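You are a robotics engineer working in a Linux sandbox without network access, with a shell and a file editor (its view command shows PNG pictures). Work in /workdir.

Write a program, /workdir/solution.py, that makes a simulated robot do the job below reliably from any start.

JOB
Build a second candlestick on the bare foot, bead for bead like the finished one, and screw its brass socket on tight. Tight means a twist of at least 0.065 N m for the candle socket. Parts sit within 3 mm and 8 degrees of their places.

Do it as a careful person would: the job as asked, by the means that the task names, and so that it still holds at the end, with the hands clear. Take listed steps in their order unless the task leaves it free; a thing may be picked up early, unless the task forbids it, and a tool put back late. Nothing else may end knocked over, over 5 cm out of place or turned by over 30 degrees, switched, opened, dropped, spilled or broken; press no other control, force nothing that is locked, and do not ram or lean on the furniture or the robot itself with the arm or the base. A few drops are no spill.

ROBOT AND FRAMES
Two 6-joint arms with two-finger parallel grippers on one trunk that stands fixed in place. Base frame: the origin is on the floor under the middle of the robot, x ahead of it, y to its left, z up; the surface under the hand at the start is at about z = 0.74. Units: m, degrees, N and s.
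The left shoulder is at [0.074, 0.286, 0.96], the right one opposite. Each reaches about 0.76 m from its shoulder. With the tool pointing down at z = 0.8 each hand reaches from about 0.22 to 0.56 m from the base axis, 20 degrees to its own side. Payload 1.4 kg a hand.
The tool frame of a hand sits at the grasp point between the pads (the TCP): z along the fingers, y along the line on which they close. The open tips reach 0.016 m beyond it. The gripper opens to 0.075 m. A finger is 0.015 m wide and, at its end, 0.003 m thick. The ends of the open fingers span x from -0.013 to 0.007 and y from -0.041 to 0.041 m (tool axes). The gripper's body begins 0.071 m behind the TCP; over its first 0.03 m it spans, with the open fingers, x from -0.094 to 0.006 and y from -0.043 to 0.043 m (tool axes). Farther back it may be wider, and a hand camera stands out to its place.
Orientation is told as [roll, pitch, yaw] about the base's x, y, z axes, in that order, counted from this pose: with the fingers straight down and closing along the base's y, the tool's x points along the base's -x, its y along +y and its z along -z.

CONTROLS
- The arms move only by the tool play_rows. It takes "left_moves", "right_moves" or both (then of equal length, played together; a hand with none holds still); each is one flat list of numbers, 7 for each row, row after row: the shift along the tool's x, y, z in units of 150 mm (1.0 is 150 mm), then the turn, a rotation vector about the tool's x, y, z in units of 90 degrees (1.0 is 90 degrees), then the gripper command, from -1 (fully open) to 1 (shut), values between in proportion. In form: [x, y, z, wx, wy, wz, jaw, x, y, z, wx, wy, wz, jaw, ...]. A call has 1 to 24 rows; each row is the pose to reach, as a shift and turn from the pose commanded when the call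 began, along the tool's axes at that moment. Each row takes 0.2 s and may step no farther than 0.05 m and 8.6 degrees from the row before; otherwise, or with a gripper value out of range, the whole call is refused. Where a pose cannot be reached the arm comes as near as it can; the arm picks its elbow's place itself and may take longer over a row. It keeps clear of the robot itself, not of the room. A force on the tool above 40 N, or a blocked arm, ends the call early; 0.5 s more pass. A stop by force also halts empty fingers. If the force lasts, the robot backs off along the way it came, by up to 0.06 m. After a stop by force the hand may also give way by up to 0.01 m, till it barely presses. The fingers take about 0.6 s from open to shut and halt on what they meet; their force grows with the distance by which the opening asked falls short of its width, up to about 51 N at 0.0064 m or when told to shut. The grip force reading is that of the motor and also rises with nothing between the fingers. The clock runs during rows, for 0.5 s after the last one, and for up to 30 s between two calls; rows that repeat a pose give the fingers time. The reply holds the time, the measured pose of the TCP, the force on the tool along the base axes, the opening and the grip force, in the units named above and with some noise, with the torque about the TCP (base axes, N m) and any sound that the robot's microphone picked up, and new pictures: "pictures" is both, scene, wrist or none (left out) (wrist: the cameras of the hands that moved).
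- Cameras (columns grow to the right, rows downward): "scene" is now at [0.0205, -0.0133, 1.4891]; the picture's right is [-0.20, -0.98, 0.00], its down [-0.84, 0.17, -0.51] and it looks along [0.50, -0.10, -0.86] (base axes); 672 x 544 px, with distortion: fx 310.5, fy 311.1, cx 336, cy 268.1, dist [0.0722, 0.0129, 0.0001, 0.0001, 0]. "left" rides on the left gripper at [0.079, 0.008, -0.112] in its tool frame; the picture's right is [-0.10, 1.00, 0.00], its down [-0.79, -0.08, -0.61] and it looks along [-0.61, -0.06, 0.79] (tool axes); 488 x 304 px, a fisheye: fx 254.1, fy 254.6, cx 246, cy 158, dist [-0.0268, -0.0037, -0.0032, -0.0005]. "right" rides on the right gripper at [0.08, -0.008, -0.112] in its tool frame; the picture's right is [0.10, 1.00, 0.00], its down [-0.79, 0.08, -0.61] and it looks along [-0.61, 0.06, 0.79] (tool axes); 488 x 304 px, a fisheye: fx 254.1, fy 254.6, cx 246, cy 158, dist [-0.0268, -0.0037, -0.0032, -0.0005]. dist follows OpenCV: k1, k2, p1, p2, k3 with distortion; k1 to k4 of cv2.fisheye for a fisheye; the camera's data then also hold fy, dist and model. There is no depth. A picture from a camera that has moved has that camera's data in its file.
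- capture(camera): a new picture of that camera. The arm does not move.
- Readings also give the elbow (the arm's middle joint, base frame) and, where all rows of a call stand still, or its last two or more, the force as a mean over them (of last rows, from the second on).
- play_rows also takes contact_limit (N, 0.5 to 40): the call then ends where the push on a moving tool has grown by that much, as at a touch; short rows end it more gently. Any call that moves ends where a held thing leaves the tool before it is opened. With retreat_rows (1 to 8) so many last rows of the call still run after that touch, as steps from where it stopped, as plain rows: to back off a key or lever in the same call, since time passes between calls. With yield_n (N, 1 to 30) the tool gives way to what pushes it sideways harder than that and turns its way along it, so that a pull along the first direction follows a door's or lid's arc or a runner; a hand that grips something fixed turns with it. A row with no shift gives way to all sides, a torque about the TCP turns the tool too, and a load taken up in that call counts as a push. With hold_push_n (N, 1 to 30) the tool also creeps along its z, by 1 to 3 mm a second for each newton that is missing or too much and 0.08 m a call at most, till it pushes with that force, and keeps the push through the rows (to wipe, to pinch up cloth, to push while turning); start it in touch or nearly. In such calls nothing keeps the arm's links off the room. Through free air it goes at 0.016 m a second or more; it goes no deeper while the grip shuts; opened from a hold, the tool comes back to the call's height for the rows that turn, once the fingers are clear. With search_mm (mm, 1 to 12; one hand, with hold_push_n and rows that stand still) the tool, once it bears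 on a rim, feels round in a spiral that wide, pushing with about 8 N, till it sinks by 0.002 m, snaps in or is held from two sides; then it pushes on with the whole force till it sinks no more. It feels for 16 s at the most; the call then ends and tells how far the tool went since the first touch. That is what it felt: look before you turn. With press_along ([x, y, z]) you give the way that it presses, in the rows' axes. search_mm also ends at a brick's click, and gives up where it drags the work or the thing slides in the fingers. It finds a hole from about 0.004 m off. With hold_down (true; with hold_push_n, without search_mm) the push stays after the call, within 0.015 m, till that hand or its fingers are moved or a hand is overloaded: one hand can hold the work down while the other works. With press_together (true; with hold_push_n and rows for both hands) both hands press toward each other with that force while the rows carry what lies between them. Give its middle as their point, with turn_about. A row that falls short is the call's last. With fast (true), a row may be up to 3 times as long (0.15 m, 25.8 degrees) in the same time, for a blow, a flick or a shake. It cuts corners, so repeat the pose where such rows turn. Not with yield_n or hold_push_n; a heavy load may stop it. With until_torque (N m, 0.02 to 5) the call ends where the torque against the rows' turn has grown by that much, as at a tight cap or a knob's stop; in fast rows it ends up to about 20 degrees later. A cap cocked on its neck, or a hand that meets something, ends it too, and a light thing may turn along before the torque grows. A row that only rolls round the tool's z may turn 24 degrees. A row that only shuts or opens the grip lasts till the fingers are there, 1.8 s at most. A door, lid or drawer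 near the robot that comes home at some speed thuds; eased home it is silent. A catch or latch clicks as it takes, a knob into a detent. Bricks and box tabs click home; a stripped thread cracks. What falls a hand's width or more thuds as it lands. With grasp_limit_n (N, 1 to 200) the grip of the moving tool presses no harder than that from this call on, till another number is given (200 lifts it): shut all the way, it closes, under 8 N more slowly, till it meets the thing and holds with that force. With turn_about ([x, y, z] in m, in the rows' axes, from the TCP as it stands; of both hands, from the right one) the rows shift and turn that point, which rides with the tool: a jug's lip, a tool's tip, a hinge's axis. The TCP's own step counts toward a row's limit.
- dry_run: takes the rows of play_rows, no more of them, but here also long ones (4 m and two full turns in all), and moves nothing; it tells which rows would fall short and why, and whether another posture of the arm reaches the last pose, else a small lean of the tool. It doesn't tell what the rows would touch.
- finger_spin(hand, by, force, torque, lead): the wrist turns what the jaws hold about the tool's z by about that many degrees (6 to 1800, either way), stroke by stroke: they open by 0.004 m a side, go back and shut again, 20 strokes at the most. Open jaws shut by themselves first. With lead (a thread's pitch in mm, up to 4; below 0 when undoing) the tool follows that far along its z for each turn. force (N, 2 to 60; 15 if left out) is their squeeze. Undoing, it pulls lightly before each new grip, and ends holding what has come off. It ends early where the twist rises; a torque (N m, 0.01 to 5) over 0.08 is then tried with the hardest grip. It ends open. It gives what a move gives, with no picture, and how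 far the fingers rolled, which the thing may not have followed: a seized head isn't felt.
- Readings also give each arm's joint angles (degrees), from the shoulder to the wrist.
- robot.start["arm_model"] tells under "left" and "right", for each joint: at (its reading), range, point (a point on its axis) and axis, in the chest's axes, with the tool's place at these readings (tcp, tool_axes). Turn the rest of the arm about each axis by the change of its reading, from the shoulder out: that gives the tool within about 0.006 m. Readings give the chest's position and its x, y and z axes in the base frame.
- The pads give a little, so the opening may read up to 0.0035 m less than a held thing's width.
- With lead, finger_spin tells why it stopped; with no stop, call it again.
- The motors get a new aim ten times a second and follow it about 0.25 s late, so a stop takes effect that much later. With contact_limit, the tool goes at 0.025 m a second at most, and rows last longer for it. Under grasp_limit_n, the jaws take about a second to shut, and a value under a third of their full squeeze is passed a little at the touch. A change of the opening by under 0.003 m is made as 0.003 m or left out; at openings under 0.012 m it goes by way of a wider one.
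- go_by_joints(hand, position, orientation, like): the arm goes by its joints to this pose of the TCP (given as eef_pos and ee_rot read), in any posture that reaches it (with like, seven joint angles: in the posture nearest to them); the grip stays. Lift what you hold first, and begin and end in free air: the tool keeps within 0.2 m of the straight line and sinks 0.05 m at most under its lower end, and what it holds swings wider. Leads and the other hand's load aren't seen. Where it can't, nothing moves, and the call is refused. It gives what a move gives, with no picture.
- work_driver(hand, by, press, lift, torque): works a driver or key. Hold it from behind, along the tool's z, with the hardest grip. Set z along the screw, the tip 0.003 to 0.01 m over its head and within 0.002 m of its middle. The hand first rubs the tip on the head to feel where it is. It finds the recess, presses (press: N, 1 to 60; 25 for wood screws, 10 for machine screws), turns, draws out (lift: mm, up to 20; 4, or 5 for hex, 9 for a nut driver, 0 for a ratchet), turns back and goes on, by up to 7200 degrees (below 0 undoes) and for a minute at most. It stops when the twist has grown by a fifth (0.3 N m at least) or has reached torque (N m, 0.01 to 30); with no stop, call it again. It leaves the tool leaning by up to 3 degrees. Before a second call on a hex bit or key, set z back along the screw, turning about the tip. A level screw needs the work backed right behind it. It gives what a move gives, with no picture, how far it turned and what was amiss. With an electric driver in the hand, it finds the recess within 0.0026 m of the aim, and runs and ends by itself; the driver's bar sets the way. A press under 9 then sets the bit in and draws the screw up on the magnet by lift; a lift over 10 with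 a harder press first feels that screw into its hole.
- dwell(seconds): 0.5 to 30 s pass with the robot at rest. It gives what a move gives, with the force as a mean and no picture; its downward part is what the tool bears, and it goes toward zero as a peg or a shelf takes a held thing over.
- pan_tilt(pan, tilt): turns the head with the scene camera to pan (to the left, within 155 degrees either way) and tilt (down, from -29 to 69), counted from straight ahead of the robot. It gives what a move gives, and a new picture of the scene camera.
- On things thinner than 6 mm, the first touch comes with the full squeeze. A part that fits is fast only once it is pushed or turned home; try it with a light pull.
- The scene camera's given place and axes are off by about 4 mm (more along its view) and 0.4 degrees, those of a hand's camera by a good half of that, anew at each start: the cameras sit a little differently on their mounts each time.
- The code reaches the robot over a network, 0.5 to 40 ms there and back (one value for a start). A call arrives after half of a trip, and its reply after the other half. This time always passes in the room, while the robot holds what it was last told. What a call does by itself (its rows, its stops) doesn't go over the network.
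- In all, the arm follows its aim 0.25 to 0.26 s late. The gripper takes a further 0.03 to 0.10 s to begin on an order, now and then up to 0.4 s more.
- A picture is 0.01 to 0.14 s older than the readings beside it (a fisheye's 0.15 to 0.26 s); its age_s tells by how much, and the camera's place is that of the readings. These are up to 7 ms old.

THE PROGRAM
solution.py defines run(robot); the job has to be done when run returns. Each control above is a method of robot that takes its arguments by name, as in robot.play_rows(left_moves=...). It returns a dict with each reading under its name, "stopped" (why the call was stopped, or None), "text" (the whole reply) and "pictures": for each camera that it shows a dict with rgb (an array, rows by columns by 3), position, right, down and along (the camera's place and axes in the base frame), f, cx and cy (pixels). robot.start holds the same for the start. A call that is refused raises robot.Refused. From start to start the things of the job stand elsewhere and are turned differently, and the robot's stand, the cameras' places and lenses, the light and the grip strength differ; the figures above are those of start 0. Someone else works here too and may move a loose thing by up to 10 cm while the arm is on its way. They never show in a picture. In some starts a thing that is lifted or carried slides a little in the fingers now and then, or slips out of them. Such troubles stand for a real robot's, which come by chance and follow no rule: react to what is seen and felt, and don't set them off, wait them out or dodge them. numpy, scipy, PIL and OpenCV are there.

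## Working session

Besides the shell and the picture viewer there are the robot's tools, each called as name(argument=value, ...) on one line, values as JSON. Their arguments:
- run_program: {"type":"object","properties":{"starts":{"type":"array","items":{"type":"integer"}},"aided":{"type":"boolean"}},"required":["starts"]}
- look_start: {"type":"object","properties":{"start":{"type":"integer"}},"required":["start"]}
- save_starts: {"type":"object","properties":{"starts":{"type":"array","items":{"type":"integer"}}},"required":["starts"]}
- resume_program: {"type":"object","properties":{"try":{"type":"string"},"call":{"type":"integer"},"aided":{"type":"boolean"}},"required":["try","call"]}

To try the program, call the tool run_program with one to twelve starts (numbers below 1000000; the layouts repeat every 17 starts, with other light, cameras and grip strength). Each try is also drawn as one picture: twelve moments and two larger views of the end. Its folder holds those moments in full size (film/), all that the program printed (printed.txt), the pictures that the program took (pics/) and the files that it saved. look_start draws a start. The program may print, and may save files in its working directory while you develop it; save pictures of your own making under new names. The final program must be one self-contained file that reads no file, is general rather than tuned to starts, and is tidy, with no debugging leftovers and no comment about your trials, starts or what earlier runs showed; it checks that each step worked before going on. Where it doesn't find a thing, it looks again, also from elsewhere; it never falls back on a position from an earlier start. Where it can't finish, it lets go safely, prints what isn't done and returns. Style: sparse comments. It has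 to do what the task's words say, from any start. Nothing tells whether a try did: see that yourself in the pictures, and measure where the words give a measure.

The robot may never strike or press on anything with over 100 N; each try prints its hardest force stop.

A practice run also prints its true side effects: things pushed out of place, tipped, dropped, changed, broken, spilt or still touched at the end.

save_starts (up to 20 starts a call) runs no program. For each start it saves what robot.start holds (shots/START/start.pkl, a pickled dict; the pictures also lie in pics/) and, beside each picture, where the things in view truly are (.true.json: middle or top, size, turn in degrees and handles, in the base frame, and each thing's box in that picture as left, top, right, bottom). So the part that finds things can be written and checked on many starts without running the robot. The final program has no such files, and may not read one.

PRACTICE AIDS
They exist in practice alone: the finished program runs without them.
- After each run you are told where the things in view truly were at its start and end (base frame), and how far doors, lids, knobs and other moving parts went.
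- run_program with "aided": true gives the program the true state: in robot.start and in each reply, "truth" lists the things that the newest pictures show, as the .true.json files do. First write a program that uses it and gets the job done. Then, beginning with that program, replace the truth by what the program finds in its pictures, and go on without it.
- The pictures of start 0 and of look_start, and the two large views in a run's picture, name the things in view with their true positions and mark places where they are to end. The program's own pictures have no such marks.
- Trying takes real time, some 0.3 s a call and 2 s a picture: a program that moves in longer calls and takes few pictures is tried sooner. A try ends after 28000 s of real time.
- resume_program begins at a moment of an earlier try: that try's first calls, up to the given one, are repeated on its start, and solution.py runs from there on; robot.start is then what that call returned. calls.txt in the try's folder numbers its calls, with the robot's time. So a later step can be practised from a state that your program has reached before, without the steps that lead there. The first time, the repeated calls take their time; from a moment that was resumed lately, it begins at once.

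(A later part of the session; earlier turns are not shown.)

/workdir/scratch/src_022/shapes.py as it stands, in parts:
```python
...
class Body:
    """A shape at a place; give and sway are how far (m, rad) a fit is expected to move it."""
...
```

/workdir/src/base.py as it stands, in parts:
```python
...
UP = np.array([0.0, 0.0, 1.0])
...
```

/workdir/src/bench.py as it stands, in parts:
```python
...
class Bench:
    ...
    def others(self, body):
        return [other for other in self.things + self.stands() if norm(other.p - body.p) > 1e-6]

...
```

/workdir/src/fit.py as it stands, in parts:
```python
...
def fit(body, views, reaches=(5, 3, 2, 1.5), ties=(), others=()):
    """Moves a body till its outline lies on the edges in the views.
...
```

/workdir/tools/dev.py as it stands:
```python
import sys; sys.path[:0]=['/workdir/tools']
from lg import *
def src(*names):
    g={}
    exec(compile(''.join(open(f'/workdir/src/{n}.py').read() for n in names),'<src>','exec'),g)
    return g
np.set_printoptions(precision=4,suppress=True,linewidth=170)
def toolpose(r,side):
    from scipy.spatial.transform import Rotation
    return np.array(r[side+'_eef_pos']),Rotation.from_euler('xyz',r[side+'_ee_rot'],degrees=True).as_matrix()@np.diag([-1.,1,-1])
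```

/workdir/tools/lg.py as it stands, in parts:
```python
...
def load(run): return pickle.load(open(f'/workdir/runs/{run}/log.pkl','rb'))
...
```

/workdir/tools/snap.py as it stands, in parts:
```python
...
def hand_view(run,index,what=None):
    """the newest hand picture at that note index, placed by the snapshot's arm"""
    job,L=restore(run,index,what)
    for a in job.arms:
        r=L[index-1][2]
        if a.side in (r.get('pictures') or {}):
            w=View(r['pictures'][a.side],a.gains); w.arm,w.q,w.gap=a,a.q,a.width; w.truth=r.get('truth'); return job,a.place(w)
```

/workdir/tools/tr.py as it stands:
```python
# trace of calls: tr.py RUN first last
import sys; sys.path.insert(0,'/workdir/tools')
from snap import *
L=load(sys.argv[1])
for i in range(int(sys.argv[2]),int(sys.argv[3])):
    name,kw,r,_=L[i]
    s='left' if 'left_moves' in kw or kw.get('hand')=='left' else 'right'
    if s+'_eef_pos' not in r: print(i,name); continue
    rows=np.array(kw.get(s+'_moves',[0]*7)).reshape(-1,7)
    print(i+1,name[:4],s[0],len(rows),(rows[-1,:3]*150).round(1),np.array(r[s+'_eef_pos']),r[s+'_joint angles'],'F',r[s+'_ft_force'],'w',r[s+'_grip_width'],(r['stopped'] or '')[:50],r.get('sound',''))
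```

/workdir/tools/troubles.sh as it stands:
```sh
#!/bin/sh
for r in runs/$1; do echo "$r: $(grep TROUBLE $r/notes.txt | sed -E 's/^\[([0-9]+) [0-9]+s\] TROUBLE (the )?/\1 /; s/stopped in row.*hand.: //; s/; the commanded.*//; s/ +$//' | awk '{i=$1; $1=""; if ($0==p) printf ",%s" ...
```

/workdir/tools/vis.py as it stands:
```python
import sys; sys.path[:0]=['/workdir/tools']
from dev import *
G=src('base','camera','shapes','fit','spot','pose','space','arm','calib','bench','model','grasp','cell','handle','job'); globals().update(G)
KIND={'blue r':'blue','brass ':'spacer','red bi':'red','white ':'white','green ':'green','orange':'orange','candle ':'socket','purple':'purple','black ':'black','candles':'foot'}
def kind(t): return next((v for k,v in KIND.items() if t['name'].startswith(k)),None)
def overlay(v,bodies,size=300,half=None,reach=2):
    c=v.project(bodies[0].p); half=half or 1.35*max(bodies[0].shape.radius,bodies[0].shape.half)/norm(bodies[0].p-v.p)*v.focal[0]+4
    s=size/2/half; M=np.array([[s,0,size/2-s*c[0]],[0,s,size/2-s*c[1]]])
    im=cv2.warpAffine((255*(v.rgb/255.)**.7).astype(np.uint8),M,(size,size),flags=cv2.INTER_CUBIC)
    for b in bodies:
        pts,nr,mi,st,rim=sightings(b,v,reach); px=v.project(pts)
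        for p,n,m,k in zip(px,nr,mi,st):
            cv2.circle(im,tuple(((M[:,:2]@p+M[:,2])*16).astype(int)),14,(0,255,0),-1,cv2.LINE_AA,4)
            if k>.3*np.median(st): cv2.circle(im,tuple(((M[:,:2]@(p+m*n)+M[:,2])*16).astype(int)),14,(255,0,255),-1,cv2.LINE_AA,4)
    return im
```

run_program(starts=[9,15,8,3,1,2,5], aided=true)

```text
start 9: the program ran to its end; ended at 1479 s after 607 calls; force stops 0; side effects: none; picture: runs/027_start9/film.png
truly, at the start (base frame, m): candlestick foot middle [0.341, -0.056, 0.832], turned 161.0 degrees; blue round bead middle [0.444, -0.352, 0.754], turned 163.0 degrees; brass spacer bead middle [0.347, -0.155, 0.752], turned -103.0 degrees; red bicone bead middle [0.468, -0.01, 0.762], turned -102.0 degrees; white disc bead middle [0.389, 0.038, 0.756], turned -94.0 degrees; green barrel bead middle [0.478, -0.186, 0.764], turned 1.0 degrees; brass spacer bead middle [0.454, -0.132, 0.755], turned 117.0 degrees; orange round bead middle [0.56, -0.143, 0.761], turned -29.0 degrees; candle socket middle [0.568, 0.043, 0.769], turned -156.0 degrees; purple round bead middle [0.39, -0.258, 0.764], turned -94.0 degrees; blue project board middle [0.466, -0.051, 0.745], turned -94.0 degrees; black barrel bead middle [0.473, 0.049, 0.764], turned -94.0 degrees; finished candlestick middle [0.532, 0.135, 0.848], turned -94.0 degrees
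truly, at the end (base frame, m): candlestick foot middle [0.292, 0.074, 0.824], turned -153.0 degrees; blue round bead middle [0.292, 0.074, 0.776], turned -151.0 degrees; brass spacer bead middle [0.293, 0.074, 0.795], turned 11.0 degrees; red bicone bead middle [0.291, 0.075, 0.813], turned -10.0 degrees; white disc bead middle [0.291, 0.074, 0.831], turned -91.0 degrees; green barrel bead middle [0.291, 0.075, 0.851], turned 33.0 degrees; brass spacer bead middle [0.292, 0.075, 0.87], turned 151.0 degrees; orange round bead middle [0.291, 0.074, 0.887], turned 10.0 degrees; candle socket middle [0.292, 0.074, 0.917], turned -86.0 degrees; purple round bead middle [0.39, -0.258, 0.764], turned -94.0 degrees
The candlestick is built and its socket is tight.

start 15: the program ran to its end; ended at 1394 s after 596 calls; force stops 0; side effects: none; picture: runs/027_start15/film.png
truly, at the start (base frame, m): candlestick foot middle [0.597, 0.08, 0.834], turned 90.0 degrees; blue round bead middle [0.36, 0.262, 0.754], turned -57.0 degrees; brass spacer bead middle [0.401, 0.137, 0.751], turned 135.0 degrees; red bicone bead middle [0.395, 0.027, 0.752], turned -148.0 degrees; white disc bead middle [0.427, 0.204, 0.756], turned -113.0 degrees; green barrel bead middle [0.608, -0.134, 0.764], turned -14.0 degrees; brass spacer bead middle [0.582, 0.159, 0.755], turned 60.0 degrees; orange round bead middle [0.461, 0.05, 0.761], turned 21.0 degrees; candle socket middle [0.517, -0.134, 0.769], turned -128.0 degrees; purple round bead middle [0.455, -0.165, 0.764], turned -90.0 degrees; finished candlestick middle [0.567, 0.237, 0.848], turned -90.0 degrees; black barrel bead middle [0.515, 0.147, 0.764], turned -90.0 degrees; blue project board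 middle [0.515, 0.047, 0.745], turned -90.0 degrees
truly, at the end (base frame, m): candlestick foot middle [0.364, -0.241, 0.824], turned 34.0 degrees; blue round bead middle [0.364, -0.241, 0.776], turned -170.0 degrees; brass spacer bead middle [0.364, -0.242, 0.795], turned 96.0 degrees; red bicone bead middle [0.363, -0.241, 0.813], turned -173.0 degrees; white disc bead middle [0.363, -0.242, 0.831], turned 131.0 degrees; green barrel bead middle [0.364, -0.241, 0.851], turned -51.0 degrees; brass spacer bead middle [0.364, -0.241, 0.87], turned 178.0 degrees; orange round bead middle [0.363, -0.24, 0.887], turned -151.0 degrees; candle socket middle [0.364, -0.241, 0.917], turned -122.0 degrees; purple round bead middle [0.455, -0.165, 0.764], turned -90.0 degrees
The candlestick is built and its socket is tight.

start 8: the program ran to its end; ended at 1243 s after 520 calls; force stops 0; side effects: none; picture: runs/027_start8/film.png
truly, at the start (base frame, m): candlestick foot middle [0.545, 0.097, 0.831], turned 130.0 degrees; blue round bead middle [0.344, 0.101, 0.764], turned 108.0 degrees; brass spacer bead middle [0.416, -0.095, 0.755], turned 175.0 degrees; red bicone bead middle [0.419, 0.059, 0.762], turned 0.0 degrees; white disc bead middle [0.354, 0.017, 0.756], turned -126.0 degrees; green barrel bead middle [0.397, -0.158, 0.764], turned 6.0 degrees; brass spacer bead middle [0.469, -0.209, 0.752], turned -155.0 degrees; orange round bead middle [0.26, -0.101, 0.751], turned -11.0 degrees; candle socket middle [0.515, -0.036, 0.769], turned -58.0 degrees; purple round bead middle [0.355, -0.165, 0.764], turned -90.0 degrees; black barrel bead middle [0.415, 0.147, 0.764], turned -90.0 degrees; blue project board middle [0.415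, 0.047, 0.745], turned -90.0 degrees; finished candlestick middle [0.467, 0.237, 0.848], turned -90.0 degrees
truly, at the end (base frame, m): candlestick foot middle [0.241, 0.052, 0.824], turned 50.0 degrees; blue round bead middle [0.241, 0.053, 0.776], turned 68.0 degrees; brass spacer bead middle [0.241, 0.052, 0.795], turned -180.0 degrees; red bicone bead middle [0.24, 0.052, 0.813], turned -55.0 degrees; white disc bead middle [0.241, 0.052, 0.831], turned -162.0 degrees; green barrel bead middle [0.24, 0.051, 0.851], turned -68.0 degrees; brass spacer bead middle [0.241, 0.051, 0.87], turned -35.0 degrees; orange round bead middle [0.241, 0.051, 0.887], turned -29.0 degrees; candle socket middle [0.241, 0.052, 0.917], turned -23.0 degrees; finished candlestick middle [0.467, 0.237, 0.848], turned -90.0 degrees; purple round bead middle [0.355, -0.165, 0.764], turned -90.0 degrees
The candlestick is built and its socket is tight.

start 3: the program ran to its end; ended at 1735 s after 692 calls; force stops 0; side effects: none; picture: runs/027_start3/film.png
truly, at the start (base frame, m): candlestick foot middle [0.461, -0.05, 0.834], turned 165.0 degrees; blue round bead middle [0.233, -0.268, 0.757], turned -100.0 degrees; brass spacer bead middle [0.368, -0.059, 0.755], turned -177.0 degrees; red bicone bead middle [0.465, -0.197, 0.762], turned -150.0 degrees; white disc bead middle [0.255, 0.069, 0.754], turned -178.0 degrees; green barrel bead middle [0.483, -0.138, 0.754], turned 37.0 degrees; brass spacer bead middle [0.252, -0.175, 0.751], turned 41.0 degrees; orange round bead middle [0.228, 0.166, 0.753], turned 152.0 degrees; candle socket middle [0.291, -0.058, 0.769], turned -152.0 degrees; finished candlestick middle [0.417, 0.137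, 0.848], turned -90.0 degrees; black barrel bead middle [0.365, 0.047, 0.764], turned -90.0 degrees; purple round bead middle [0.305, -0.265, 0.764], turned -90.0 degrees; blue project board middle [0.365, -0.053, 0.745], turned -90.0 degrees
truly, at the end (base frame, m): candlestick foot middle [0.31, 0.278, 0.824], turned -160.0 degrees; blue round bead middle [0.311, 0.277, 0.776], turned 107.0 degrees; brass spacer bead middle [0.309, 0.278, 0.87], turned 171.0 degrees; red bicone bead middle [0.311, 0.279, 0.813], turned -37.0 degrees; white disc bead middle [0.311, 0.278, 0.831], turned 122.0 degrees; green barrel bead middle [0.31, 0.278, 0.851], turned 128.0 degrees; brass spacer bead middle [0.31, 0.278, 0.795], turned 166.0 degrees; orange round bead middle [0.309, 0.278, 0.887], turned -5.0 degrees; candle socket middle [0.31, 0.278, 0.917], turned 43.0 degrees; purple round bead middle [0.305, -0.266, 0.764], turned -90.0 degrees
The candlestick is built and its socket is tight.

start 1: the program ran to its end; ended at 1254 s after 518 calls; force stops 0; side effects: none; picture: runs/027_start1/film.png
truly, at the start (base frame, m): candlestick foot middle [0.313, -0.026, 0.834], turned 1.0 degrees; blue round bead middle [0.253, 0.164, 0.757], turned 36.0 degrees; brass spacer bead middle [0.45, 0.069, 0.755], turned -16.0 degrees; red bicone bead middle [0.417, -0.187, 0.762], turned -47.0 degrees; white disc bead middle [0.362, 0.063, 0.756], turned -144.0 degrees; green barrel bead middle [0.423, -0.037, 0.764], turned 72.0 degrees; brass spacer bead middle [0.311, 0.301, 0.751], turned 162.0 degrees; orange round bead middle [0.297, -0.143, 0.751], turned -169.0 degrees; candle socket middle [0.483, -0.105, 0.769], turned -60.0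 degrees; black barrel bead middle [0.415, 0.147, 0.764], turned -90.0 degrees; finished candlestick middle [0.467, 0.237, 0.848], turned -90.0 degrees; blue project board middle [0.415, 0.047, 0.745], turned -90.0 degrees; purple round bead middle [0.355, -0.165, 0.764], turned -90.0 degrees
truly, at the end (base frame, m): candlestick foot middle [0.316, -0.329, 0.824], turned -114.0 degrees; blue round bead middle [0.317, -0.329, 0.776], turned 147.0 degrees; brass spacer bead middle [0.316, -0.33, 0.87], turned 20.0 degrees; red bicone bead middle [0.316, -0.33, 0.813], turned -105.0 degrees; white disc bead middle [0.316, -0.33, 0.831], turned 87.0 degrees; green barrel bead middle [0.316, -0.329, 0.851], turned -15.0 degrees; brass spacer bead middle [0.316, -0.329, 0.795], turned -149.0 degrees; orange round bead middle [0.316, -0.329, 0.887], turned 147.0 degrees; candle socket middle [0.316, -0.329, 0.917], turned -53.0 degrees; finished candlestick middle [0.467, 0.237, 0.848], turned -90.0 degrees; purple round bead middle [0.355, -0.165, 0.764], turned -90.0 degrees
The candlestick is built and its socket is tight.

start 2: the program ran to its end; ended at 1364 s after 566 calls; force stops 0; side effects: none; picture: runs/027_start2/film.png
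truly, at the start (base frame, m): candlestick foot middle [0.589, 0.094, 0.834], turned -16.0 degrees; blue round bead middle [0.403, 0.119, 0.764], turned -103.0 degrees; brass spacer bead middle [0.396, 0.27, 0.755], turned 162.0 degrees; red bicone bead middle [0.499, -0.002, 0.762], turned 14.0 degrees; white disc bead middle [0.633, -0.002, 0.746], turned -108.0 degrees; green barrel bead middle [0.541, -0.24, 0.754], turned 163.0 degrees; brass spacer bead middle [0.398, 0.039, 0.755], turned 113.0 degrees; orange round bead middle [0.458, 0.274, 0.761], turned 119.0 degrees; candle socket middle [0.419, -0.077, 0.769], turned -94.0 degrees; black barrel bead middle [0.498, 0.154, 0.764], turned -88.0 degrees; finished candlestick middle [0.548, 0.245, 0.848], turned -88.0 degrees; purple round bead middle [0.447, -0.16, 0.764], turned -88.0 degrees; blue project board middle [0.501, 0.054, 0.745], turned -88.0 degrees
truly, at the end (base frame, m): candlestick foot middle [0.362, -0.25, 0.824], turned -59.0 degrees; blue round bead middle [0.362, -0.249, 0.776], turned -147.0 degrees; brass spacer bead middle [0.361, -0.25, 0.795], turned 102.0 degrees; red bicone bead middle [0.361, -0.25, 0.813], turned 106.0 degrees; white disc bead middle [0.361, -0.25, 0.831], turned -109.0 degrees; green barrel bead middle [0.361, -0.25, 0.851], turned -139.0 degrees; brass spacer bead middle [0.361, -0.25, 0.87], turned 144.0 degrees; orange round bead middle [0.362, -0.25, 0.887], turned -60.0 degrees; candle socket middle [0.362, -0.25, 0.917], turned -48.0 degrees
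The candlestick is built and its socket is tight.

start 5: the program ran to its end; ended at 1417 s after 606 calls; force stops 0; side effects: none; picture: runs/027_start5/film.png
truly, at the start (base frame, m): candlestick foot middle [0.563, -0.009, 0.834], turned -87.0 degrees; blue round bead middle [0.409, -0.131, 0.756], turned 141.0 degrees; brass spacer bead middle [0.445, 0.243, 0.751], turned 70.0 degrees; red bicone bead middle [0.612, 0.081, 0.762], turned -87.0 degrees; white disc bead middle [0.403, 0.138, 0.753], turned 85.0 degrees; green barrel bead middle [0.478, -0.018, 0.764], turned -140.0 degrees; brass spacer bead middle [0.554, 0.08, 0.755], turned -84.0 degrees; orange round bead middle [0.471, 0.191, 0.761], turned 69.0 degrees; candle socket middle [0.566, -0.256, 0.769], turned -93.0 degrees; purple round bead middle [0.476, -0.227, 0.764], turned -87.0 degrees; blue project board middle [0.523, -0.011, 0.745], turned -87.0 degrees; black barrel bead middle [0.517, 0.088, 0.764], turned -87.0 degrees; finished candlestick middle [0.563, 0.181, 0.848], turned -87.0 degrees
truly, at the end (base frame, m): candlestick foot middle [0.357, -0.297, 0.824], turned -135.0 degrees; blue round bead middle [0.357, -0.297, 0.776], turned 88.0 degrees; brass spacer bead middle [0.357, -0.297, 0.795], turned -142.0 degrees; red bicone bead middle [0.356, -0.296, 0.813], turned 167.0 degrees; white disc bead middle [0.357, -0.297, 0.831], turned 43.0 degrees; green barrel bead middle [0.356, -0.296, 0.851], turned 77.0 degrees; brass spacer bead middle [0.356, -0.297, 0.87], turned -174.0 degrees; orange round bead middle [0.356, -0.297, 0.887], turned -43.0 degrees; candle socket middle [0.357, -0.297, 0.917], turned 47.0 degrees; purple round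 bead middle [0.476, -0.227, 0.764], turned -87.0 degrees
The candlestick is built and its socket is tight.
```

```bash
cd /workdir && tools/troubles.sh '027*'; python3 tools/moves.py '027*' 2>&1 | head -40
```

```text
runs/027_start1:  | right arm was stopped: the held thing left the tool @67 | left arm was stopped: the held thing left the tool @147
runs/027_start15:  | fingers missed the socket part @399
runs/027_start2: 
runs/027_start3: 
runs/027_start5:  | foot is not where it was seen @597
runs/027_start8: 
runs/027_start9:  | a foot is not where it was seen @83 | left arm was stopped: the held thing left the tool @136 | foot is not where it was seen @299,381
027_start1 candlestick fo calls 63-64 [ 0.313 -0.026  0.834] t0 -> [ 0.29  -0.032  0.832] t12 nearest 26 mm at 64 right
027_start1 candlestick fo calls 80-81 [ 0.29  -0.032  0.832] t12 -> [ 0.284 -0.038  0.884] t10 nearest 26 mm at 81 right
027_start1 candlestick fo calls 82-83 [ 0.284 -0.038  0.884] t10 -> [ 0.319 -0.325  0.879] t1 nearest 11 mm at 83 right
027_start1 candlestick fo calls 83-84 [ 0.319 -0.325  0.879] t1 -> [ 0.318 -0.328  0.878] t1 nearest 16 mm at 84 right
027_start1 candlestick fo calls 85-86 [ 0.317 -0.328  0.878] t1 -> [ 0.316 -0.328  0.825] t2 nearest -3 mm at 86 right
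027_start1 blue round bea calls 111-112 [0.254 0.165 0.757] t112 -> [0.253 0.163 0.794] t113 nearest 15 mm at 112 right
027_start1 blue round bea calls 113-114 [0.253 0.163 0.795] t113 -> [ 0.373 -0.155  0.909] t144 nearest 7 mm at 114 right
027_start1 blue round bea calls 114-115 [ 0.373 -0.155  0.909] t144 -> [ 0.314 -0.33   0.975] t175 nearest 6 mm at 115 right
027_start1 blue round bea calls 116-117 [ 0.314 -0.33   0.975] t175 -> [ 0.314 -0.33   0.925] t175 nearest 14 mm at 117 right
027_start1 blue round bea calls 118-119 [ 0.314 -0.33   0.925] t175 -> [ 0.314 -0.329  0.91 ] t173 nearest 14 mm at 119 right
027_start1 blue round bea calls 120-121 [ 0.314 -0.329  0.91 ] t173 -> [ 0.314 -0.329  0.832] t175 nearest 15 mm at 121 right
027_start1 blue round bea calls 122-123 [ 0.314 -0.329  0.832] t175 -> [ 0.314 -0.328  0.776] t180 nearest 22 mm at 123 right
027_start1 brass spacer b calls 141-142 [0.311 0.301 0.752] t41 -> [0.311 0.301 0.791] t41 nearest 12 mm at 142 left
027_start1 brass spacer b calls 143-144 [0.311 0.301 0.791] t41 -> [0.267 0.124 0.745] t0 nearest 0 mm at 144 left
027_start1 brass spacer b calls 159-160 [0.266 0.124 0.746] t0 -> [0.266 0.124 0.785] t0 nearest 14 mm at 160 right
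027_start1 brass spacer b calls 161-162 [0.267 0.124 0.785] t0 -> [ 0.378 -0.235  0.945] t1 nearest 7 mm at 162 right
027_start1 brass spacer b calls 162-163 [ 0.378 -0.235  0.945] t1 -> [ 0.315 -0.33   0.969] t1 nearest 7 mm at 163 right
027_start1 brass spacer b calls 164-165 [ 0.315 -0.33   0.969] t1 -> [ 0.313 -0.329  0.919] t1 nearest 10 mm at 165 right
027_start1 brass spacer b calls 168-169 [ 0.315 -0.329  0.919] t1 -> [ 0.313 -0.329  0.903] t3 nearest 10 mm at 169 right
027_start1 brass spacer b calls 170-171 [ 0.313 -0.329  0.903] t3 -> [ 0.314 -0.328  0.838] t1 nearest 11 mm at 171 right
027_start1 brass spacer b calls 172-173 [ 0.314 -0.328  0.838] t1 -> [ 0.313 -0.328  0.795] t0 nearest 18 mm at 173 right
027_start1 red bicone bea calls 188-189 [ 0.417 -0.188  0.762] t0 -> [ 0.417 -0.188  0.802] t0 nearest 13 mm at 189 right
027_start1 red bicone bea calls 190-191 [ 0.417 -0.188  0.802] t0 -> [ 0.316 -0.328  0.976] t1 nearest 10 mm at 191 right
027_start1 red bicone bea calls 192-193 [ 0.316 -0.328  0.976] t1 -> [ 0.315 -0.328  0.925] t1 nearest 6 mm at 193 right
027_start1 red bicone bea calls 194-195 [ 0.315 -0.328  0.925] t1 -> [ 0.314 -0.329  0.908] t4 nearest 11 mm at 195 right
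027_start1 red bicone bea calls 196-197 [ 0.314 -0.329  0.907] t4 -> [ 0.314 -0.329  0.841] t2 nearest 11 mm at 197 right
027_start1 red bicone bea calls 198-199 [ 0.314 -0.329  0.841] t2 -> [ 0.314 -0.329  0.813] t0 nearest 20 mm at 199 right
027_start1 white disc bea calls 215-216 [0.361 0.063 0.756] t0 -> [0.361 0.063 0.796] t0 nearest 17 mm at 216 right
027_start1 white disc bea calls 217-218 [0.361 0.063 0.796] t0 -> [ 0.343 -0.307  0.962] t0 nearest 10 mm at 218 right
027_start1 white disc bea calls 218-219 [ 0.343 -0.307  0.962] t0 -> [ 0.315 -0.33   0.969] t1 nearest 7 mm at 219 right
027_start1 white disc bea calls 220-221 [ 0.314 -0.33   0.969] t1 -> [ 0.315 -0.329  0.92 ] t0 nearest 13 mm at 221 right
027_start1 white disc bea calls 222-223 [ 0.315 -0.329  0.919] t0 -> [ 0.313 -0.329  0.904] t3 nearest 12 mm at 223 right
027_start1 white disc bea calls 224-225 [ 0.313 -0.329  0.904] t3 -> [ 0.315 -0.329  0.839] t1 nearest 10 mm at 225 right
027_start1 white disc bea calls 226-227 [ 0.315 -0.329  0.839] t1 -> [ 0.314 -0.329  0.831] t0 nearest 21 mm at 227 right
027_start1 green barrel b calls 241-242 [ 0.422 -0.036  0.764] t0 -> [ 0.42  -0.036  0.803] t0 nearest 8 mm at 242 right
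027_start1 green barrel b calls 243-244 [ 0.421 -0.036  0.803] t0 -> [ 0.315 -0.329  0.977] t1 nearest 6 mm at 244 right
027_start1 green barrel b calls 246-247 [ 0.315 -0.329  0.977] t1 -> [ 0.315 -0.33   0.929] t1 nearest 8 mm at 247 right
027_start1 green barrel b calls 248-249 [ 0.315 -0.33   0.928] t1 -> [ 0.314 -0.329  0.909] t4 nearest 8 mm at 249 right
027_start1 green barrel b calls 250-251 [ 0.314 -0.329  0.909] t4 -> [ 0.314 -0.329  0.853] t1 nearest 0 mm at 251 right
027_start1 brass spacer b calls 272-273 [0.451 0.069 0.756] t0 -> [0.451 0.069 0.795] t0 nearest 15 mm at 273 right
```

View /workdir/runs/027_start15/film.png

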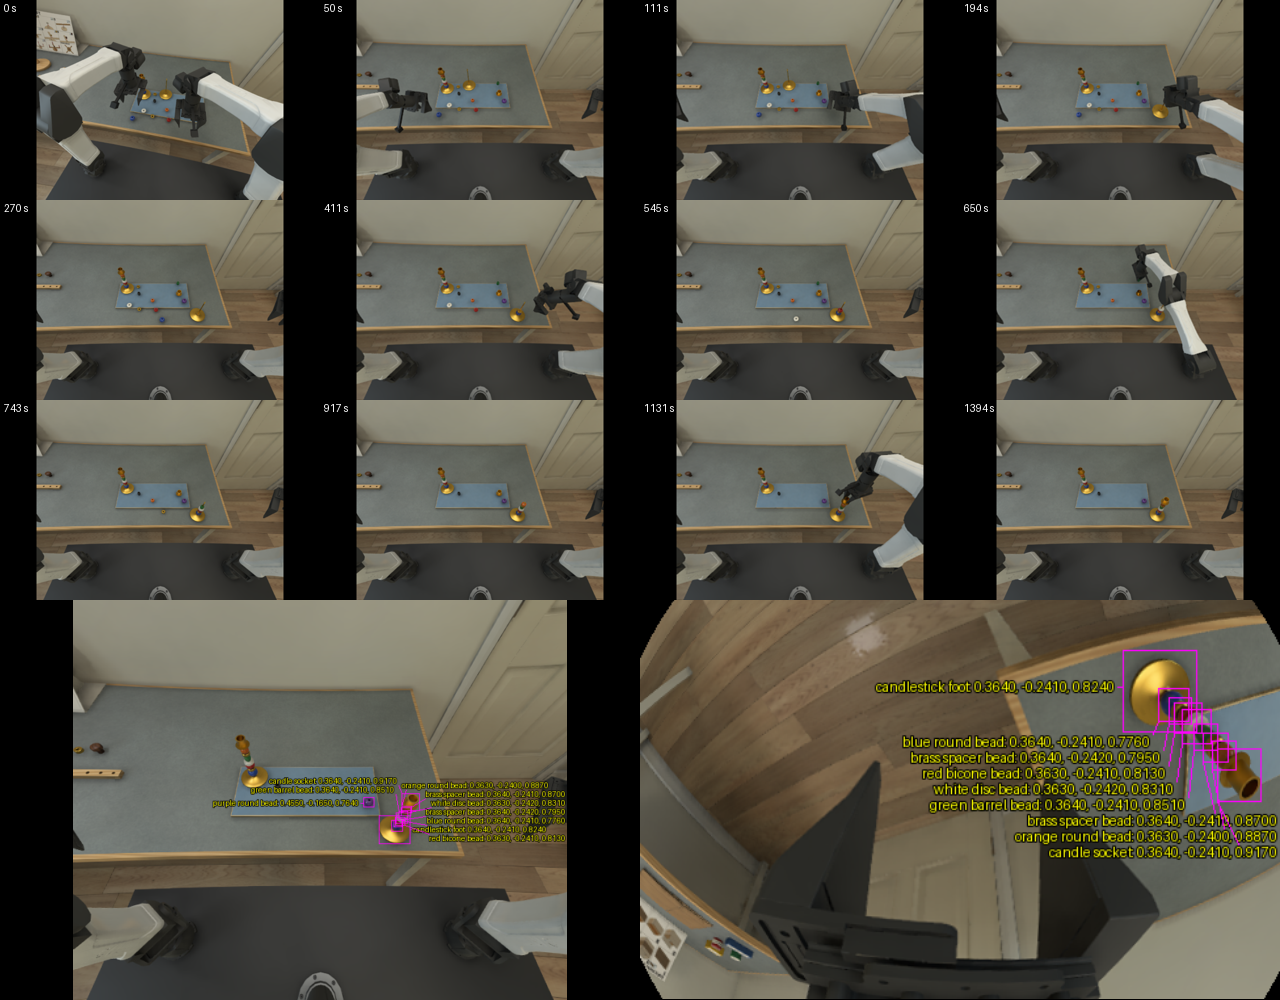

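```bash
cd /workdir && grep -h "stroke\|gap\|range" runs/027_start15/notes.txt | tail -6 | cut -c1-220; grep -B8 -A3 TROUBLE runs/027_start5/notes.txt | cut -c1-220; grep -B4 -A3 "TROUBLE.*foot is not" runs/027_start9/notes.txt | cut -c1-200;  grep -B7 -A8 "TROUBLE" runs/027_start15/notes.txt | cut -c1-200; python3 - <<'EOF'
import sys,glob,collections,re; sys.path.insert(0,'/workdir/tools')
from dev import *
c=collections.Counter()
for r in sorted(glob.glob('/workdir/runs/027*')):
    for x in load(r.split('/')[-1]):
        t=x[2].get('text','')
        for l in t.split('\n'):
            if 'sound' in l or 'hear' in l: c[re.sub(r'[0-9.]+','#',l)[:100]]+=1
print(c)
EOF
```

```text
[538 1245s] stroke [0.06 0.05 0.1  0.07 0.06 0.08 0.06 0.05 0.04 0.04] 0.0274 [0.8 1.1 4.7] dz 94 yaw 83 t0 foot [0.363, -0.243] 64
[553 1282s] stroke [0.07 0.04 0.09 0.04 0.08 0.06 0.05 0.01 0.08 0.06] 0.0272 [1.2 0.9 4.3] dz 94 yaw 244 t0 foot [0.363, -0.243] 64
[568 1319s] stroke [0.06 0.07 0.06 0.07 0.06 0.06 0.06 0.05 0.04 0.08] 0.0269 [1.1 0.8 4.7] dz 93 yaw 43 t0 foot [0.363, -0.243] 64
[583 1356s] stroke [0.04 0.02 0.03 0.09 0.06 0.08 0.09 0.1  0.15 0.23] 0.0274 [2.  1.1 4.8] dz 93 yaw 208 t0 foot [0.362, -0.243] 60
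[590 1377s] stroke [0.03 0.09 0.06 0.08 0.09 0.1  0.15 0.23 0.16 0.35] 0.0269 [ 0.6 -0.3  5.7] dz 93 yaw 204 t0 foot [0.364, -0.241] 34
[596 1388s] gap -0.5463 dz 93 yaw 204 t0 foot [0.364, -0.241] 34
[509 1167s] stroke [0.07 0.06 0.08 0.06 0.03 0.05 0.06 0.03 0.06 0.05] 0.0274 [0.7 2.1 2.9] dz 95 yaw 101 t0 foot [0.353, -0.294] -115
[524 1204s] stroke [0.09 0.04 0.07 0.1  0.08 0.08 0.03 0.07 0.06 0.07] 0.0274 [0.7 2.3 3.9] dz 95 yaw 263 t0 foot [0.353, -0.294] -115
[539 1242s] stroke [0.03 0.06 0.04 0.09 0.07 0.06 0.08 0.05 0.04 0.07] 0.0268 [0.7 2.4 2.8] dz 94 yaw 62 t0 foot [0.353, -0.293] -115
[554 1279s] stroke [0.08 0.05 0.06 0.06 0.06 0.03 0.11 0.08 0.06 0.05] 0.0274 [0.7 1.9 3.6] dz 94 yaw 221 t0 foot [0.353, -0.293] -115
[569 1317s] stroke [0.05 0.05 0.07 0.06 0.08 0.07 0.05 0.06 0.05 0.07] 0.0272 [0.4 2.1 2.8] dz 93 yaw 23 t0 foot [0.353, -0.293] -115
[584 1355s] stroke [0.03 0.03 0.05 0.07 0.04 0.06 0.08 0.07 0.13 0.11] 0.0266 [0.1 0.6 3. ] dz 93 yaw 188 t0 foot [0.354, -0.291] -120
[591 1375s] stroke [0.05 0.07 0.04 0.06 0.08 0.07 0.13 0.11 0.13 0.26] 0.0266 [-4.7  0.5  2. ] dz 93 yaw 182 t0 foot [0.357, -0.297] -135
[597 1386s] rod [ 2.8 -3.7 -0.1] 0.3928 vs [-0.2  2.6 -0.2] t0
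[597 1386s] TROUBLE the foot is not where it was seen 
[603 1403s] stand [ 0.357 -0.295  0.824] 0.4664 0.8218 vs [-0.   1.9  0.2] t0
[607 1412s] rod [-0.606  0.446  0.007] 0.8012 vs [-0.5  3.   0. ] t0
[607 1412s] shown [0.679 0.818 0.583 1.    0.821 0.909 0.909 0.974]
[71 184s] set down 1.3889 [0.31  0.12  0.855] 0.0
[72 184s] held [10.7 -0.  29.4] 20.3377 0.0054 [0.96, 0.93] 0.0052 vs [-0.6  2.4 -0.9] t1
[73 188s] down [-5.3  4.5  0.7] vs [-0.9  2.1 -0.3] t2
[83 213s] stand [0.306 0.121 0.828] 2.2823 0.2026 vs [15.2 46.6  4.2] t0
[83 213s] TROUBLE a foot is not where it was seen 
[89 229s] stand [0.29  0.076 0.823] 0.2134 0.8192 vs [-0.8  1.8 -0.8] t0
[94 242s] examined blue 1 [ 0.443 -0.351  0.754] 0.0014 0.6475 vs [-1.1  1.   0. ] t180
[94 242s] grip blue right 10 False 0.057 0.272 0.9115
--
[289 690s] rod [ 0.569 -0.34   0.035] 0.8972 vs [0.3 2.1 0. ] t0
[289 690s] dipped [ 0.2  1.5 11.7] true [-1. -1. 13.] t3/0
[290 694s] lowered true [ 1. -1. 68.] t1/0
[299 716s] rod [-0.8  3.9 -0.2] 0.378 vs [-0.5  6.  -0.2] t0
[299 716s] TROUBLE the foot is not where it was seen 
[306 734s] stand [0.29  0.076 0.824] 0.3022 0.7541 vs [-1.   2.3 -0.3] t0
[311 748s] rod [-0.336  0.167 -0.063] 0.7436 vs [-1.1  2.3 -0.1] t0
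[311 748s] shown [0.643 0.727 0.458 1.    0.786]
--
[371 877s] rod [-0.326 -0.2    0.05 ] 0.8982 vs [-0.8  2.5  0.3] t0
[371 877s] dipped [ 0.4  1.4 13.8] true [ 0.  0. 15.] t5/0
[372 880s] lowered true [ 0. -1. 31.] t3/0
[381 900s] rod [-1.2  0.5 -0. ] 0.3395 vs [-2.   3.   0.3] t0
[381 900s] TROUBLE the foot is not where it was seen 
[388 920s] stand [0.29  0.076 0.824] 0.2546 0.8125 vs [-0.9  2.   0.1] t0
[393 933s] rod [ 0.577 -0.378 -0.008] 0.675 vs [-0.1  1.4  0. ] t0
[393 933s] shown [0.75  0.909 0.542 1.    0.714 0.909 0.955]
[387 882s] shown [0.714 0.818 0.5   1.    0.821 1.    0.955]
[391 893s] examined socket 1 [ 0.514 -0.131  0.769] 0.006 0.8483 vs [-2.5  3.  -0. ] t0
[391 893s] grip socket right 0 False 0.052 0.0414 0.1009
[394 901s] hover [6.  2.4 0.2] 0.649
[395 904s] homing [-0.5  1.  -1.9] [ 0.1 -0.2 -0.1  0.2 -0.1  0. ]
[395 904s] at grip [ 0.5 -1.   1.9]
[396 907s] closed 0.0409 0.028 17.6
[399 912s] TROUBLE the fingers missed the socket part 
[404 924s] examined socket 1 [ 0.516 -0.132  0.769] 0.0033 0.8401 vs [-2.2  3.  -0. ] t0
[404 924s] grip socket right 0 False 0.052 0.1072 0.1713
[407 930s] hover [5.  2.2 0.2] 0.6629
[408 933s] homing [-2.3 -0.4  0.6] [-0.   0.4 -0.6 -0.1 -0.  -0. ]
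[409 934s] homing [0.4 2.4 1.4] [ 0.3  0.4 -0.5  0.4 -0.   0. ]
[410 935s] homing [ 0.7 -1.5  1.3] [ 0.   0.4 -0.5  0.3  0.7  0. ]
[411 936s] homing [-0.94   0.766  0.071] [ 0.2  0.3 -0.5  0.2  0.3  0. ]
[411 936s] at grip [ 0.94  -0.766 -0.071]
Counter()
```

```bash
cd /workdir && grep -A3 "grip socket" runs/02[567]*/notes.txt | grep hover | cut -c1-120; cat > scratch/v1.py <<'EOF'
import sys; sys.path.insert(0,'/workdir/tools')
from snap import *
run,i,kind=sys.argv[1],int(sys.argv[2]),sys.argv[3]
job,view=hand_view(run,i,'hover'); bench=job.bench
body=[b for b in bench.things if b.kind==kind][-1]; others=bench.others(body)
near, far = (fit(Body(body.kind, body.p, body.axis, give, .02), [view], reaches, [(UP, body.p[2], lift)], others) for give, lift, reaches in ((0.0018, 0.0003, (5, 3, 2, 1.5)), (0.006, 0.002, (12, 8, 5, 2.5, 1.5))))
print(body.p,(near.p-body.p)*1000,near.score,(far.p-body.p)*1000,far.score,[t['centre'] for t in view.truth if kind in t['name']])
cv2.imwrite('/tmp/v.png',np.hstack([overlay(view,[b],400) for b in (body,near,far)])[...,::-1])
EOF
python3 scratch/v1.py 027_start15 394 socket; python3 tools/tr.py 027_start15 393 400 | cut -c1-250
```

```text
runs/025_start0/notes.txt-[309 734s] hover [-1.2 -0.3  0. ] 0.7502
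runs/025_start0/notes.txt-[331 792s] hover [-0.348  0.081  0.036] 0.6389
runs/025_start3/notes.txt-[468 1128s] hover [-1.2 -0.5  0. ] 0.6057
runs/025_start4/notes.txt-[353 840s] hover [0.227 0.121 0.053] 0.6445
runs/025_start4/notes.txt-[371 881s] hover [ 0.191 -0.081  0.046] 0.7584
runs/025_start4/notes.txt-[391 930s] hover [0.986 0.338 0.094] 0.7862
runs/025_start4/notes.txt-[410 972s] hover [-0.598 -0.476  0.027] 0.6456
runs/025_start6/notes.txt-[394 922s] hover [-0.816  0.038  0.033] 0.8347
runs/025_start6/notes.txt-[415 970s] hover [-0.53   0.244  0.021] 0.5893
runs/025_start6/notes.txt-[432 1012s] hover [0.2 2.2 0. ] 0.6212
runs/025_start7/notes.txt-[319 751s] hover [ 0.018 -0.104  0.098] 0.9584
runs/025_start7/notes.txt-[339 792s] hover [-0.633  0.468  0.061] 0.6491
runs/025_start8/notes.txt-[308 709s] hover [0.483 0.597 0.064] 0.6131
runs/025_start8/notes.txt-[326 748s] hover [0.463 0.302 0.037] 0.9019
runs/025_start8/notes.txt-[346 790s] hover [-0.875  0.085 -0.007] 0.5712
runs/026_start10/notes.txt-[328 767s] hover [0.594 0.847 0.017] 0.5487
runs/026_start11/notes.txt-[335 818s] hover [-0.161 -0.169  0.069] 0.6788
runs/026_start11/notes.txt-[353 866s] hover [-0.873  0.191  0.048] 0.6511
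runs/026_start12/notes.txt-[386 903s] hover [-0.342 -0.223  0.003] 0.907
runs/026_start12/notes.txt-[405 949s] hover [-0.589 -0.437  0.029] 0.6068
runs/026_start13/notes.txt-[408 948s] hover [-0.486  0.099  0.009] 0.5457
runs/026_start14/notes.txt-[376 922s] hover [0.696 0.767 0.039] 0.561
runs/026_start14/notes.txt-[396 976s] hover [ 1.6 -1.1  0.1] 0.6462
runs/026_start16/notes.txt-[343 803s] hover [-0.115  0.119  0.023] 0.5639
runs/027_start1/notes.txt-[328 785s] hover [0.109 0.301 0.027] 0.6011
runs/027_start15/notes.txt-[394 901s] hover [6.  2.4 0.2] 0.649
runs/027_start15/notes.txt-[407 930s] hover [5.  2.2 0.2] 0.6629
runs/027_start2/notes.txt-[386 903s] hover [-0.373 -0.5    0.03 ] 0.594
runs/027_start3/notes.txt-[500 1248s] hover [0.669 0.042 0.027] 0.7452
runs/027_start5/notes.txt-[400 916s] hover [0.174 0.115 0.01 ] 0.5803
runs/027_start8/notes.txt-[305 716s] hover [0.704 0.171 0.102] 0.9202
runs/027_start8/notes.txt-[327 765s] hover [-0.166  0.066  0.021] 0.6219
runs/027_start9/notes.txt-[407 974s] hover [ 0.582 -0.101  0.286] 0.8812
runs/027_start9/notes.txt-[430 1034s] hover [-0.224 -0.016  0.044] 0.682
[ 0.514 -0.131  0.769] [5.994 2.426 0.179] 0.6489977141633039 [5.277 2.061 1.835] 0.6126160615365946 [[0.517, -0.134, 0.769]]
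394 play r 1 [0. 0. 0.] [ 0.516 -0.126  0.827] [20.2, 63.9, 0.0, 41.3, 69.5, 87.8, -0.3] F [-9.2, -2.6, -0.3] w 0.051  
395 play r 12 [ -2.6 -10.1  52.6] [ 0.523 -0.126  0.782] [20.1, 67.9, 0.0, 43.6, 62.8, 88.5, 0.1] F [2.1, 1.1, 1.3] w 0.051  
396 play r 7 [0. 0. 0.] [ 0.521 -0.127  0.777] [20.1, 68.5, 0.0, 43.8, 62.7, 88.5, 0.2] F [6.0, 3.2, 3.8] w 0.0409  
397 play r 4 [ -5.    8.3 -14.6] [ 0.519 -0.125  0.778] [20.2, 68.0, 0.0, 44.3, 62.6, 88.4, 0.2] F [-2.2, -0.5, -1.3] w 0.0409  
398 play r 4 [0. 0. 0.] [ 0.518 -0.125  0.778] [20.3, 67.9, 0.0, 44.5, 62.6, 88.4, 0.2] F [-5.2, -2.4, -0.1] w 0.0518  
399 play r 9 [ -9.1   1.9 -67.8] [ 0.525 -0.123  0.847] [20.3, 63.9, 0.0, 36.5, 71.9, 88.4, 0.1] F [-6.3, -3.0, -1.5] w 0.0518  
400 play r 20 [ 384.1 -225.  -211.7] [ 0.222 -0.481  1.004] [-47.4, -6.7, 0.0, 104.5, 71.6, 86.8, -17.3] F [3.0, -1.9, 2.3] w 0.0518  
```

View /tmp/v.png

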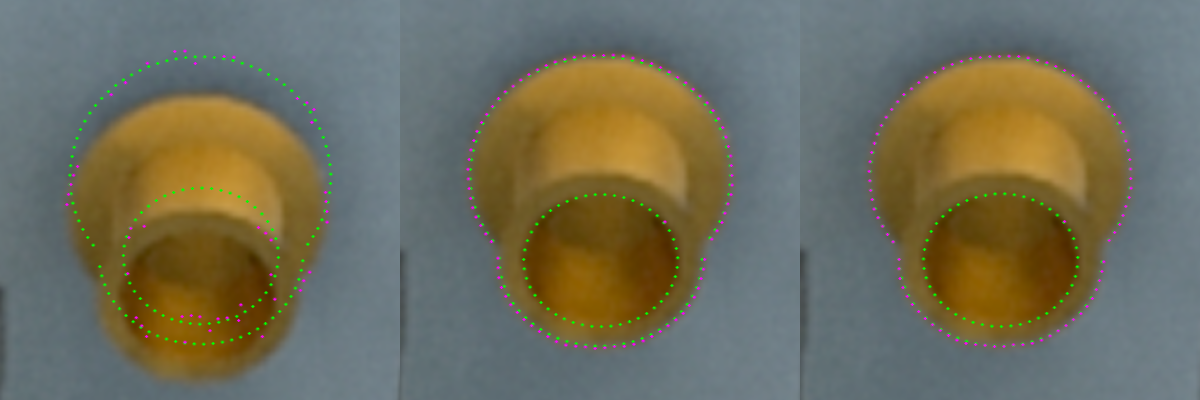

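```bash
cd /workdir && sed -n '/^\[411 /,/^\[425 /p' runs/027_start15/notes.txt | cut -c1-200; grep "calibration" runs/02[567]*/notes.txt | cut -c1-100; cat tools/truecal.py | head -50; grep -h "hover" runs/02[567]*/notes.txt | python3 -c "
import sys,re,numpy as np
V=np.array([[float(x) for x in re.findall(r'hover \[(.*?)\]',l)[0].split()] for l in sys.stdin]); d=np.hypot(V[:,0],V[:,1]); print(len(d),np.percentile(d,[50,80,90,95,99,100]).round(1))"
```

```text
[411 936s] homing [-0.94   0.766  0.071] [ 0.2  0.3 -0.5  0.2  0.3  0. ]
[411 936s] at grip [ 0.94  -0.766 -0.071]
[412 940s] closed 0.0274 0.028 17.2
[414 943s] held [-3.5 -0.4 13.2] 0.4692 -0.0016 [0.95, 0.76] 0.0274 vs [5.3 6.  2.1] t2
[414 943s] range right -89.0435 110.9565
[416 948s] held [-3.5 -0.4 13.2] 0.4692 -0.0016 [0.93, 0.89] 0.0272 vs [-4.6  3.3 -0.2] t3
[416 948s] rod [0.02  0.387 0.022] 0.8021 vs [-4.1  2.  -0.2] t0
[418 952s] held [-3.5 -0.4 13.2] 0.4692 -0.0016 [0.65, 0.74] 0.0272 vs [-4.9  4.5 -1.6] t1
[418 952s] rod [0.213 0.795 0.011] 0.8775 vs [-3.9  2.8 -0.2] t0
[418 952s] miss [ 1.   0.2 -5.6] true [ 0.  2. -7.] t1/0
[420 954s] held [-3.5 -0.4 13.2] 0.4692 -0.0016 [0.7, 0.76] 0.0272 vs [-4.1  4.5 -1.2] t1
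[420 954s] rod [0.123 0.304 0.016] 0.8774 vs [-3.8  3.1 -0.2] t0
[420 954s] miss [ 0.2 -0.5 -6. ] true [ 0.  1. -7.] t1/0
[422 958s] held [-3.5 -0.4 13.2] 0.4692 -0.0016 [0.74, 0.8] 0.0272 vs [-4.4  4.6 -2.4] t0
[422 958s] rod [ 0.236 -0.56  -0.004] 0.7903 vs [-3.6  3.5 -0.2] t0
[422 958s] dipped [ 0.4 -0.9  6.2] true [-1.  0.  4.] t0/0
[433 982s] stroke [0.07 0.07 0.04 0.07 0.06 0.07 0.07 0.07 0.1  0.06] 0.0269 [0.9 0.7 5.8] dz 98 yaw 43 t0 foot [0.363, -0.243] 65
[448 1020s] stroke [0.05 0.03 0.05 0.03 0.07 0.09 0.07 0.06 0.04 0.05] 0.0274 [0.8 0.7 4.1] dz 98 yaw 202 t0 foot [0.363, -0.243] 65
[463 1057s] stroke [0.11 0.06 0.05 0.05 0.07 0.06 0.06 0.05 0.09 0.03] 0.0272 [0.7 1.2 4. ] dz 97 yaw 3 t0 foot [0.363, -0.243] 65
[478 1096s] stroke [0.02 0.07 0.05 0.09 0.07 0.01 0.09 0.04 0.09 0.07] 0.0269 [0.6 0.9 3.7] dz 97 yaw 162 t0 foot [0.363, -0.243] 65
[493 1133s] stroke [0.08 0.05 0.05 0.03 0.06 0.07 0.02 0.04 0.06 0.07] 0.0274 [0.6 1.6 4.3] dz 96 yaw 323 t0 foot [0.363, -0.243] 64
[508 1170s] stroke [0.08 0.07 0.02 0.05 0.08 0.05 0.08 0.08 0.07 0.06] 0.0274 [0.6 0.8 4.4] dz 95 yaw 124 t0 foot [0.363, -0.243] 64
[523 1207s] stroke [0.06 0.   0.04 0.06 0.12 0.06 0.06 0.08 0.07 0.05] 0.0269 [0.5 0.8 4. ] dz 95 yaw 283 t0 foot [0.363, -0.243] 64
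[538 1245s] stroke [0.06 0.05 0.1  0.07 0.06 0.08 0.06 0.05 0.04 0.04] 0.0274 [0.8 1.1 4.7] dz 94 yaw 83 t0 foot [0.363, -0.243] 64
[553 1282s] stroke [0.07 0.04 0.09 0.04 0.08 0.06 0.05 0.01 0.08 0.06] 0.0272 [1.2 0.9 4.3] dz 94 yaw 244 t0 foot [0.363, -0.243] 64
[568 1319s] stroke [0.06 0.07 0.06 0.07 0.06 0.06 0.06 0.05 0.04 0.08] 0.0269 [1.1 0.8 4.7] dz 93 yaw 43 t0 foot [0.363, -0.243] 64
[583 1356s] stroke [0.04 0.02 0.03 0.09 0.06 0.08 0.09 0.1  0.15 0.23] 0.0274 [2.  1.1 4.8] dz 93 yaw 208 t0 foot [0.362, -0.243] 60
[590 1377s] stroke [0.03 0.09 0.06 0.08 0.09 0.1  0.15 0.23 0.16 0.35] 0.0269 [ 0.6 -0.3  5.7] dz 93 yaw 204 t0 foot [0.364, -0.241] 34
[596 1388s] rod [2.2 3.9 0.2] 0.819 vs [-2.4  5.4 -0. ] t0
[596 1388s] shown [0.679 0.909 0.583 1.    0.821 0.909 0.909 0.974]
[596 1388s] gap -0.5463 dz 93 yaw 204 t0 foot [0.364, -0.241] 34
runs/025_start0/notes.txt:[50 116s] calibration 0.5074 [46, 47]
runs/025_start3/notes.txt:[48 107s] calibration 0.5563 [39, 41]
runs/025_start4/notes.txt:[48 120s] calibration 0.5247 [39, 37]
runs/025_start6/notes.txt:[48 109s] calibration 0.4892 [39, 43]
runs/025_start7/notes.txt:[51 123s] calibration 0.7324 [45, 46]
runs/025_start8/notes.txt:[48 110s] calibration 0.5021 [40, 48]
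runs/026_start10/notes.txt:[49 121s] calibration 0.6501 [44, 53]
runs/026_start11/notes.txt:[47 98s] calibration 0.5335 [50, 50]
runs/026_start12/notes.txt:[49 110s] calibration 0.7059 [39, 44]
runs/026_start13/notes.txt:[47 108s] calibration 0.6015 [42, 35]
runs/026_start14/notes.txt:[47 105s] calibration 0.5387 [49, 42]
runs/026_start15/notes.txt:[49 110s] calibration 0.7481 [46, 42]
runs/026_start16/notes.txt:[48 106s] calibration 0.6251 [38, 46]
runs/026_start9/notes.txt:[46 110s] calibration 0.4434 [39, 47]
runs/027_start1/notes.txt:[45 98s] calibration 0.5184 [39, 35]
runs/027_start15/notes.txt:[49 112s] calibration 0.806 [42, 43]
runs/027_start2/notes.txt:[45 109s] calibration 0.5878 [43, 44]
runs/027_start3/notes.txt:[47 105s] calibration 0.6668 [40, 38]
runs/027_start5/notes.txt:[48 111s] calibration 0.5687 [34, 33]
runs/027_start8/notes.txt:[48 106s] calibration 0.5257 [44, 47]
runs/027_start9/notes.txt:[46 112s] calibration 0.5129 [41, 45]
# arm errors fitted to the true places in all hand pictures of an aided try
import sys,os; sys.path.insert(0,'/workdir/tools')
from snap import *
from moves import setup, views_of
def true_sights(V):
    out=[]
    for v in V:
        T=[t for t in v.truth or [] if kind(t)]
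        fin=[Body('stack',np.array(t['centre'])-[0,0,.014]) for t in v.truth or [] if t['name'].startswith('finished')]
        B=[(Body(kind(t),t['centre']),t) for t in T]
        for b,t in B:
            if t['tilt'] not in (0,180) or b.kind=='socket' or (b.kind!='foot' and b.p[2]>.767) or norm(b.p-v.p)>.36 or (b.p-v.p)@v.R[:,2]<.1: continue
            if b.kind!='foot' and any(o.kind=='foot' and norm((o.p-b.p)[:2])<.01 for o,_ in B): continue
            if b.kind=='foot' and b.p[2]>.835: continue
            if b.kind!='foot': b.p[2]=min((TABLE,BOARD),key=lambda z:abs(z+b.shape.half-b.p[2]))+b.shape.half
            s=fit(Body(b.kind,b.p,UP,.006,.001),[v],(10,7,4,2.5,1.5),others=fin+[o for o,_ in B if o is not b])
            if s.score>.55 and len(sightings(s,v,1.5)[0])>.6*len(s.outline(v)[0]):
                h=-.079*(b.kind=='foot'); out.append((v,b.at(h),unit((s.at(h)-v.p)@v.R)))
    return out
def truecal(run):
    path='/workdir/scratch/tc_%s.pkl'%run
    L=load(run); arms,D=setup(L)
    if os.path.exists(path): return pickle.load(open(path,'rb')),L,arms
    V=views_of(L,arms); res=[]
    for a in arms:
        own=[v for v in V if v.arm is a]; e0=a.errors.copy(); tips=find_fingertips(a,own[:7])
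        for it in range(2):
            S=true_sights([a.place(v) for v in own]); q=np.array([s[0].q for s in S]); P=np.array([s[1] for s in S]); W=np.array([s[2] for s in S])
            def f(x):
                a.set_errors(ARM_USUAL+x*ARM_DOUBT); p,R=a.camera(q)
                return np.concatenate([(unit(((P-p)[:,None]@R)[:,0])-W)[:,:2].ravel()/.002,(a.lens.lens((FINGERTIPS-a.eye)@a.eye_axes)-tips).ravel()/.2,x])
            r=least_squares(f,(a.errors-ARM_USUAL)/ARM_DOUBT,loss='soft_l1',f_scale=1.5); f(r.x)
        res.append((a.errors.copy(),len(S),np.median(np.abs(r.fun[:2*len(S)]))*.002*254)); a.set_errors(e0)
    pickle.dump(res,open(path,'wb')); return res,L,arms
def probe(arm):
    Q=[]
    for x in (.27,.35,.43,.51):
        for y in np.arange(-.3,.31,.1):
            for lean in (0,25):
                for dy in (-50,0,50):
                    p=np.array([x,y,.762]); q,m=arm.plain.solve(p,tool_axes(arm.plain.bearing(p)+dy,lean))
                    if m>3: Q.append(q)
    return np.array(Q)
def compare(arm,e,true):
    Q=probe(arm); out=[]
    for err in (e,true): arm.set_errors(err); out.append(arm.kin.pose(Q)+(arm.eye.copy(),))
    arm.set_errors(e); d=(out[0][0]-out[1][0])*1000; t=np.degrees(rotvec(out[0][1]@out[1][1].transpose(0,2,1)))
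    return 'z %+.1f±%.1f xy %s ±%.1f tilt %.1f'%(d[:,2].mean(),d[:,2].std(),d[:,:2].mean(0).round(1),norm(d[:,:2].std(0)),norm(t[:,:2]).mean())
if __name__=='__main__':
    for run in sys.argv[1:]:
261 [0.8 1.2 1.7 2.2 3.7 6.5]
```

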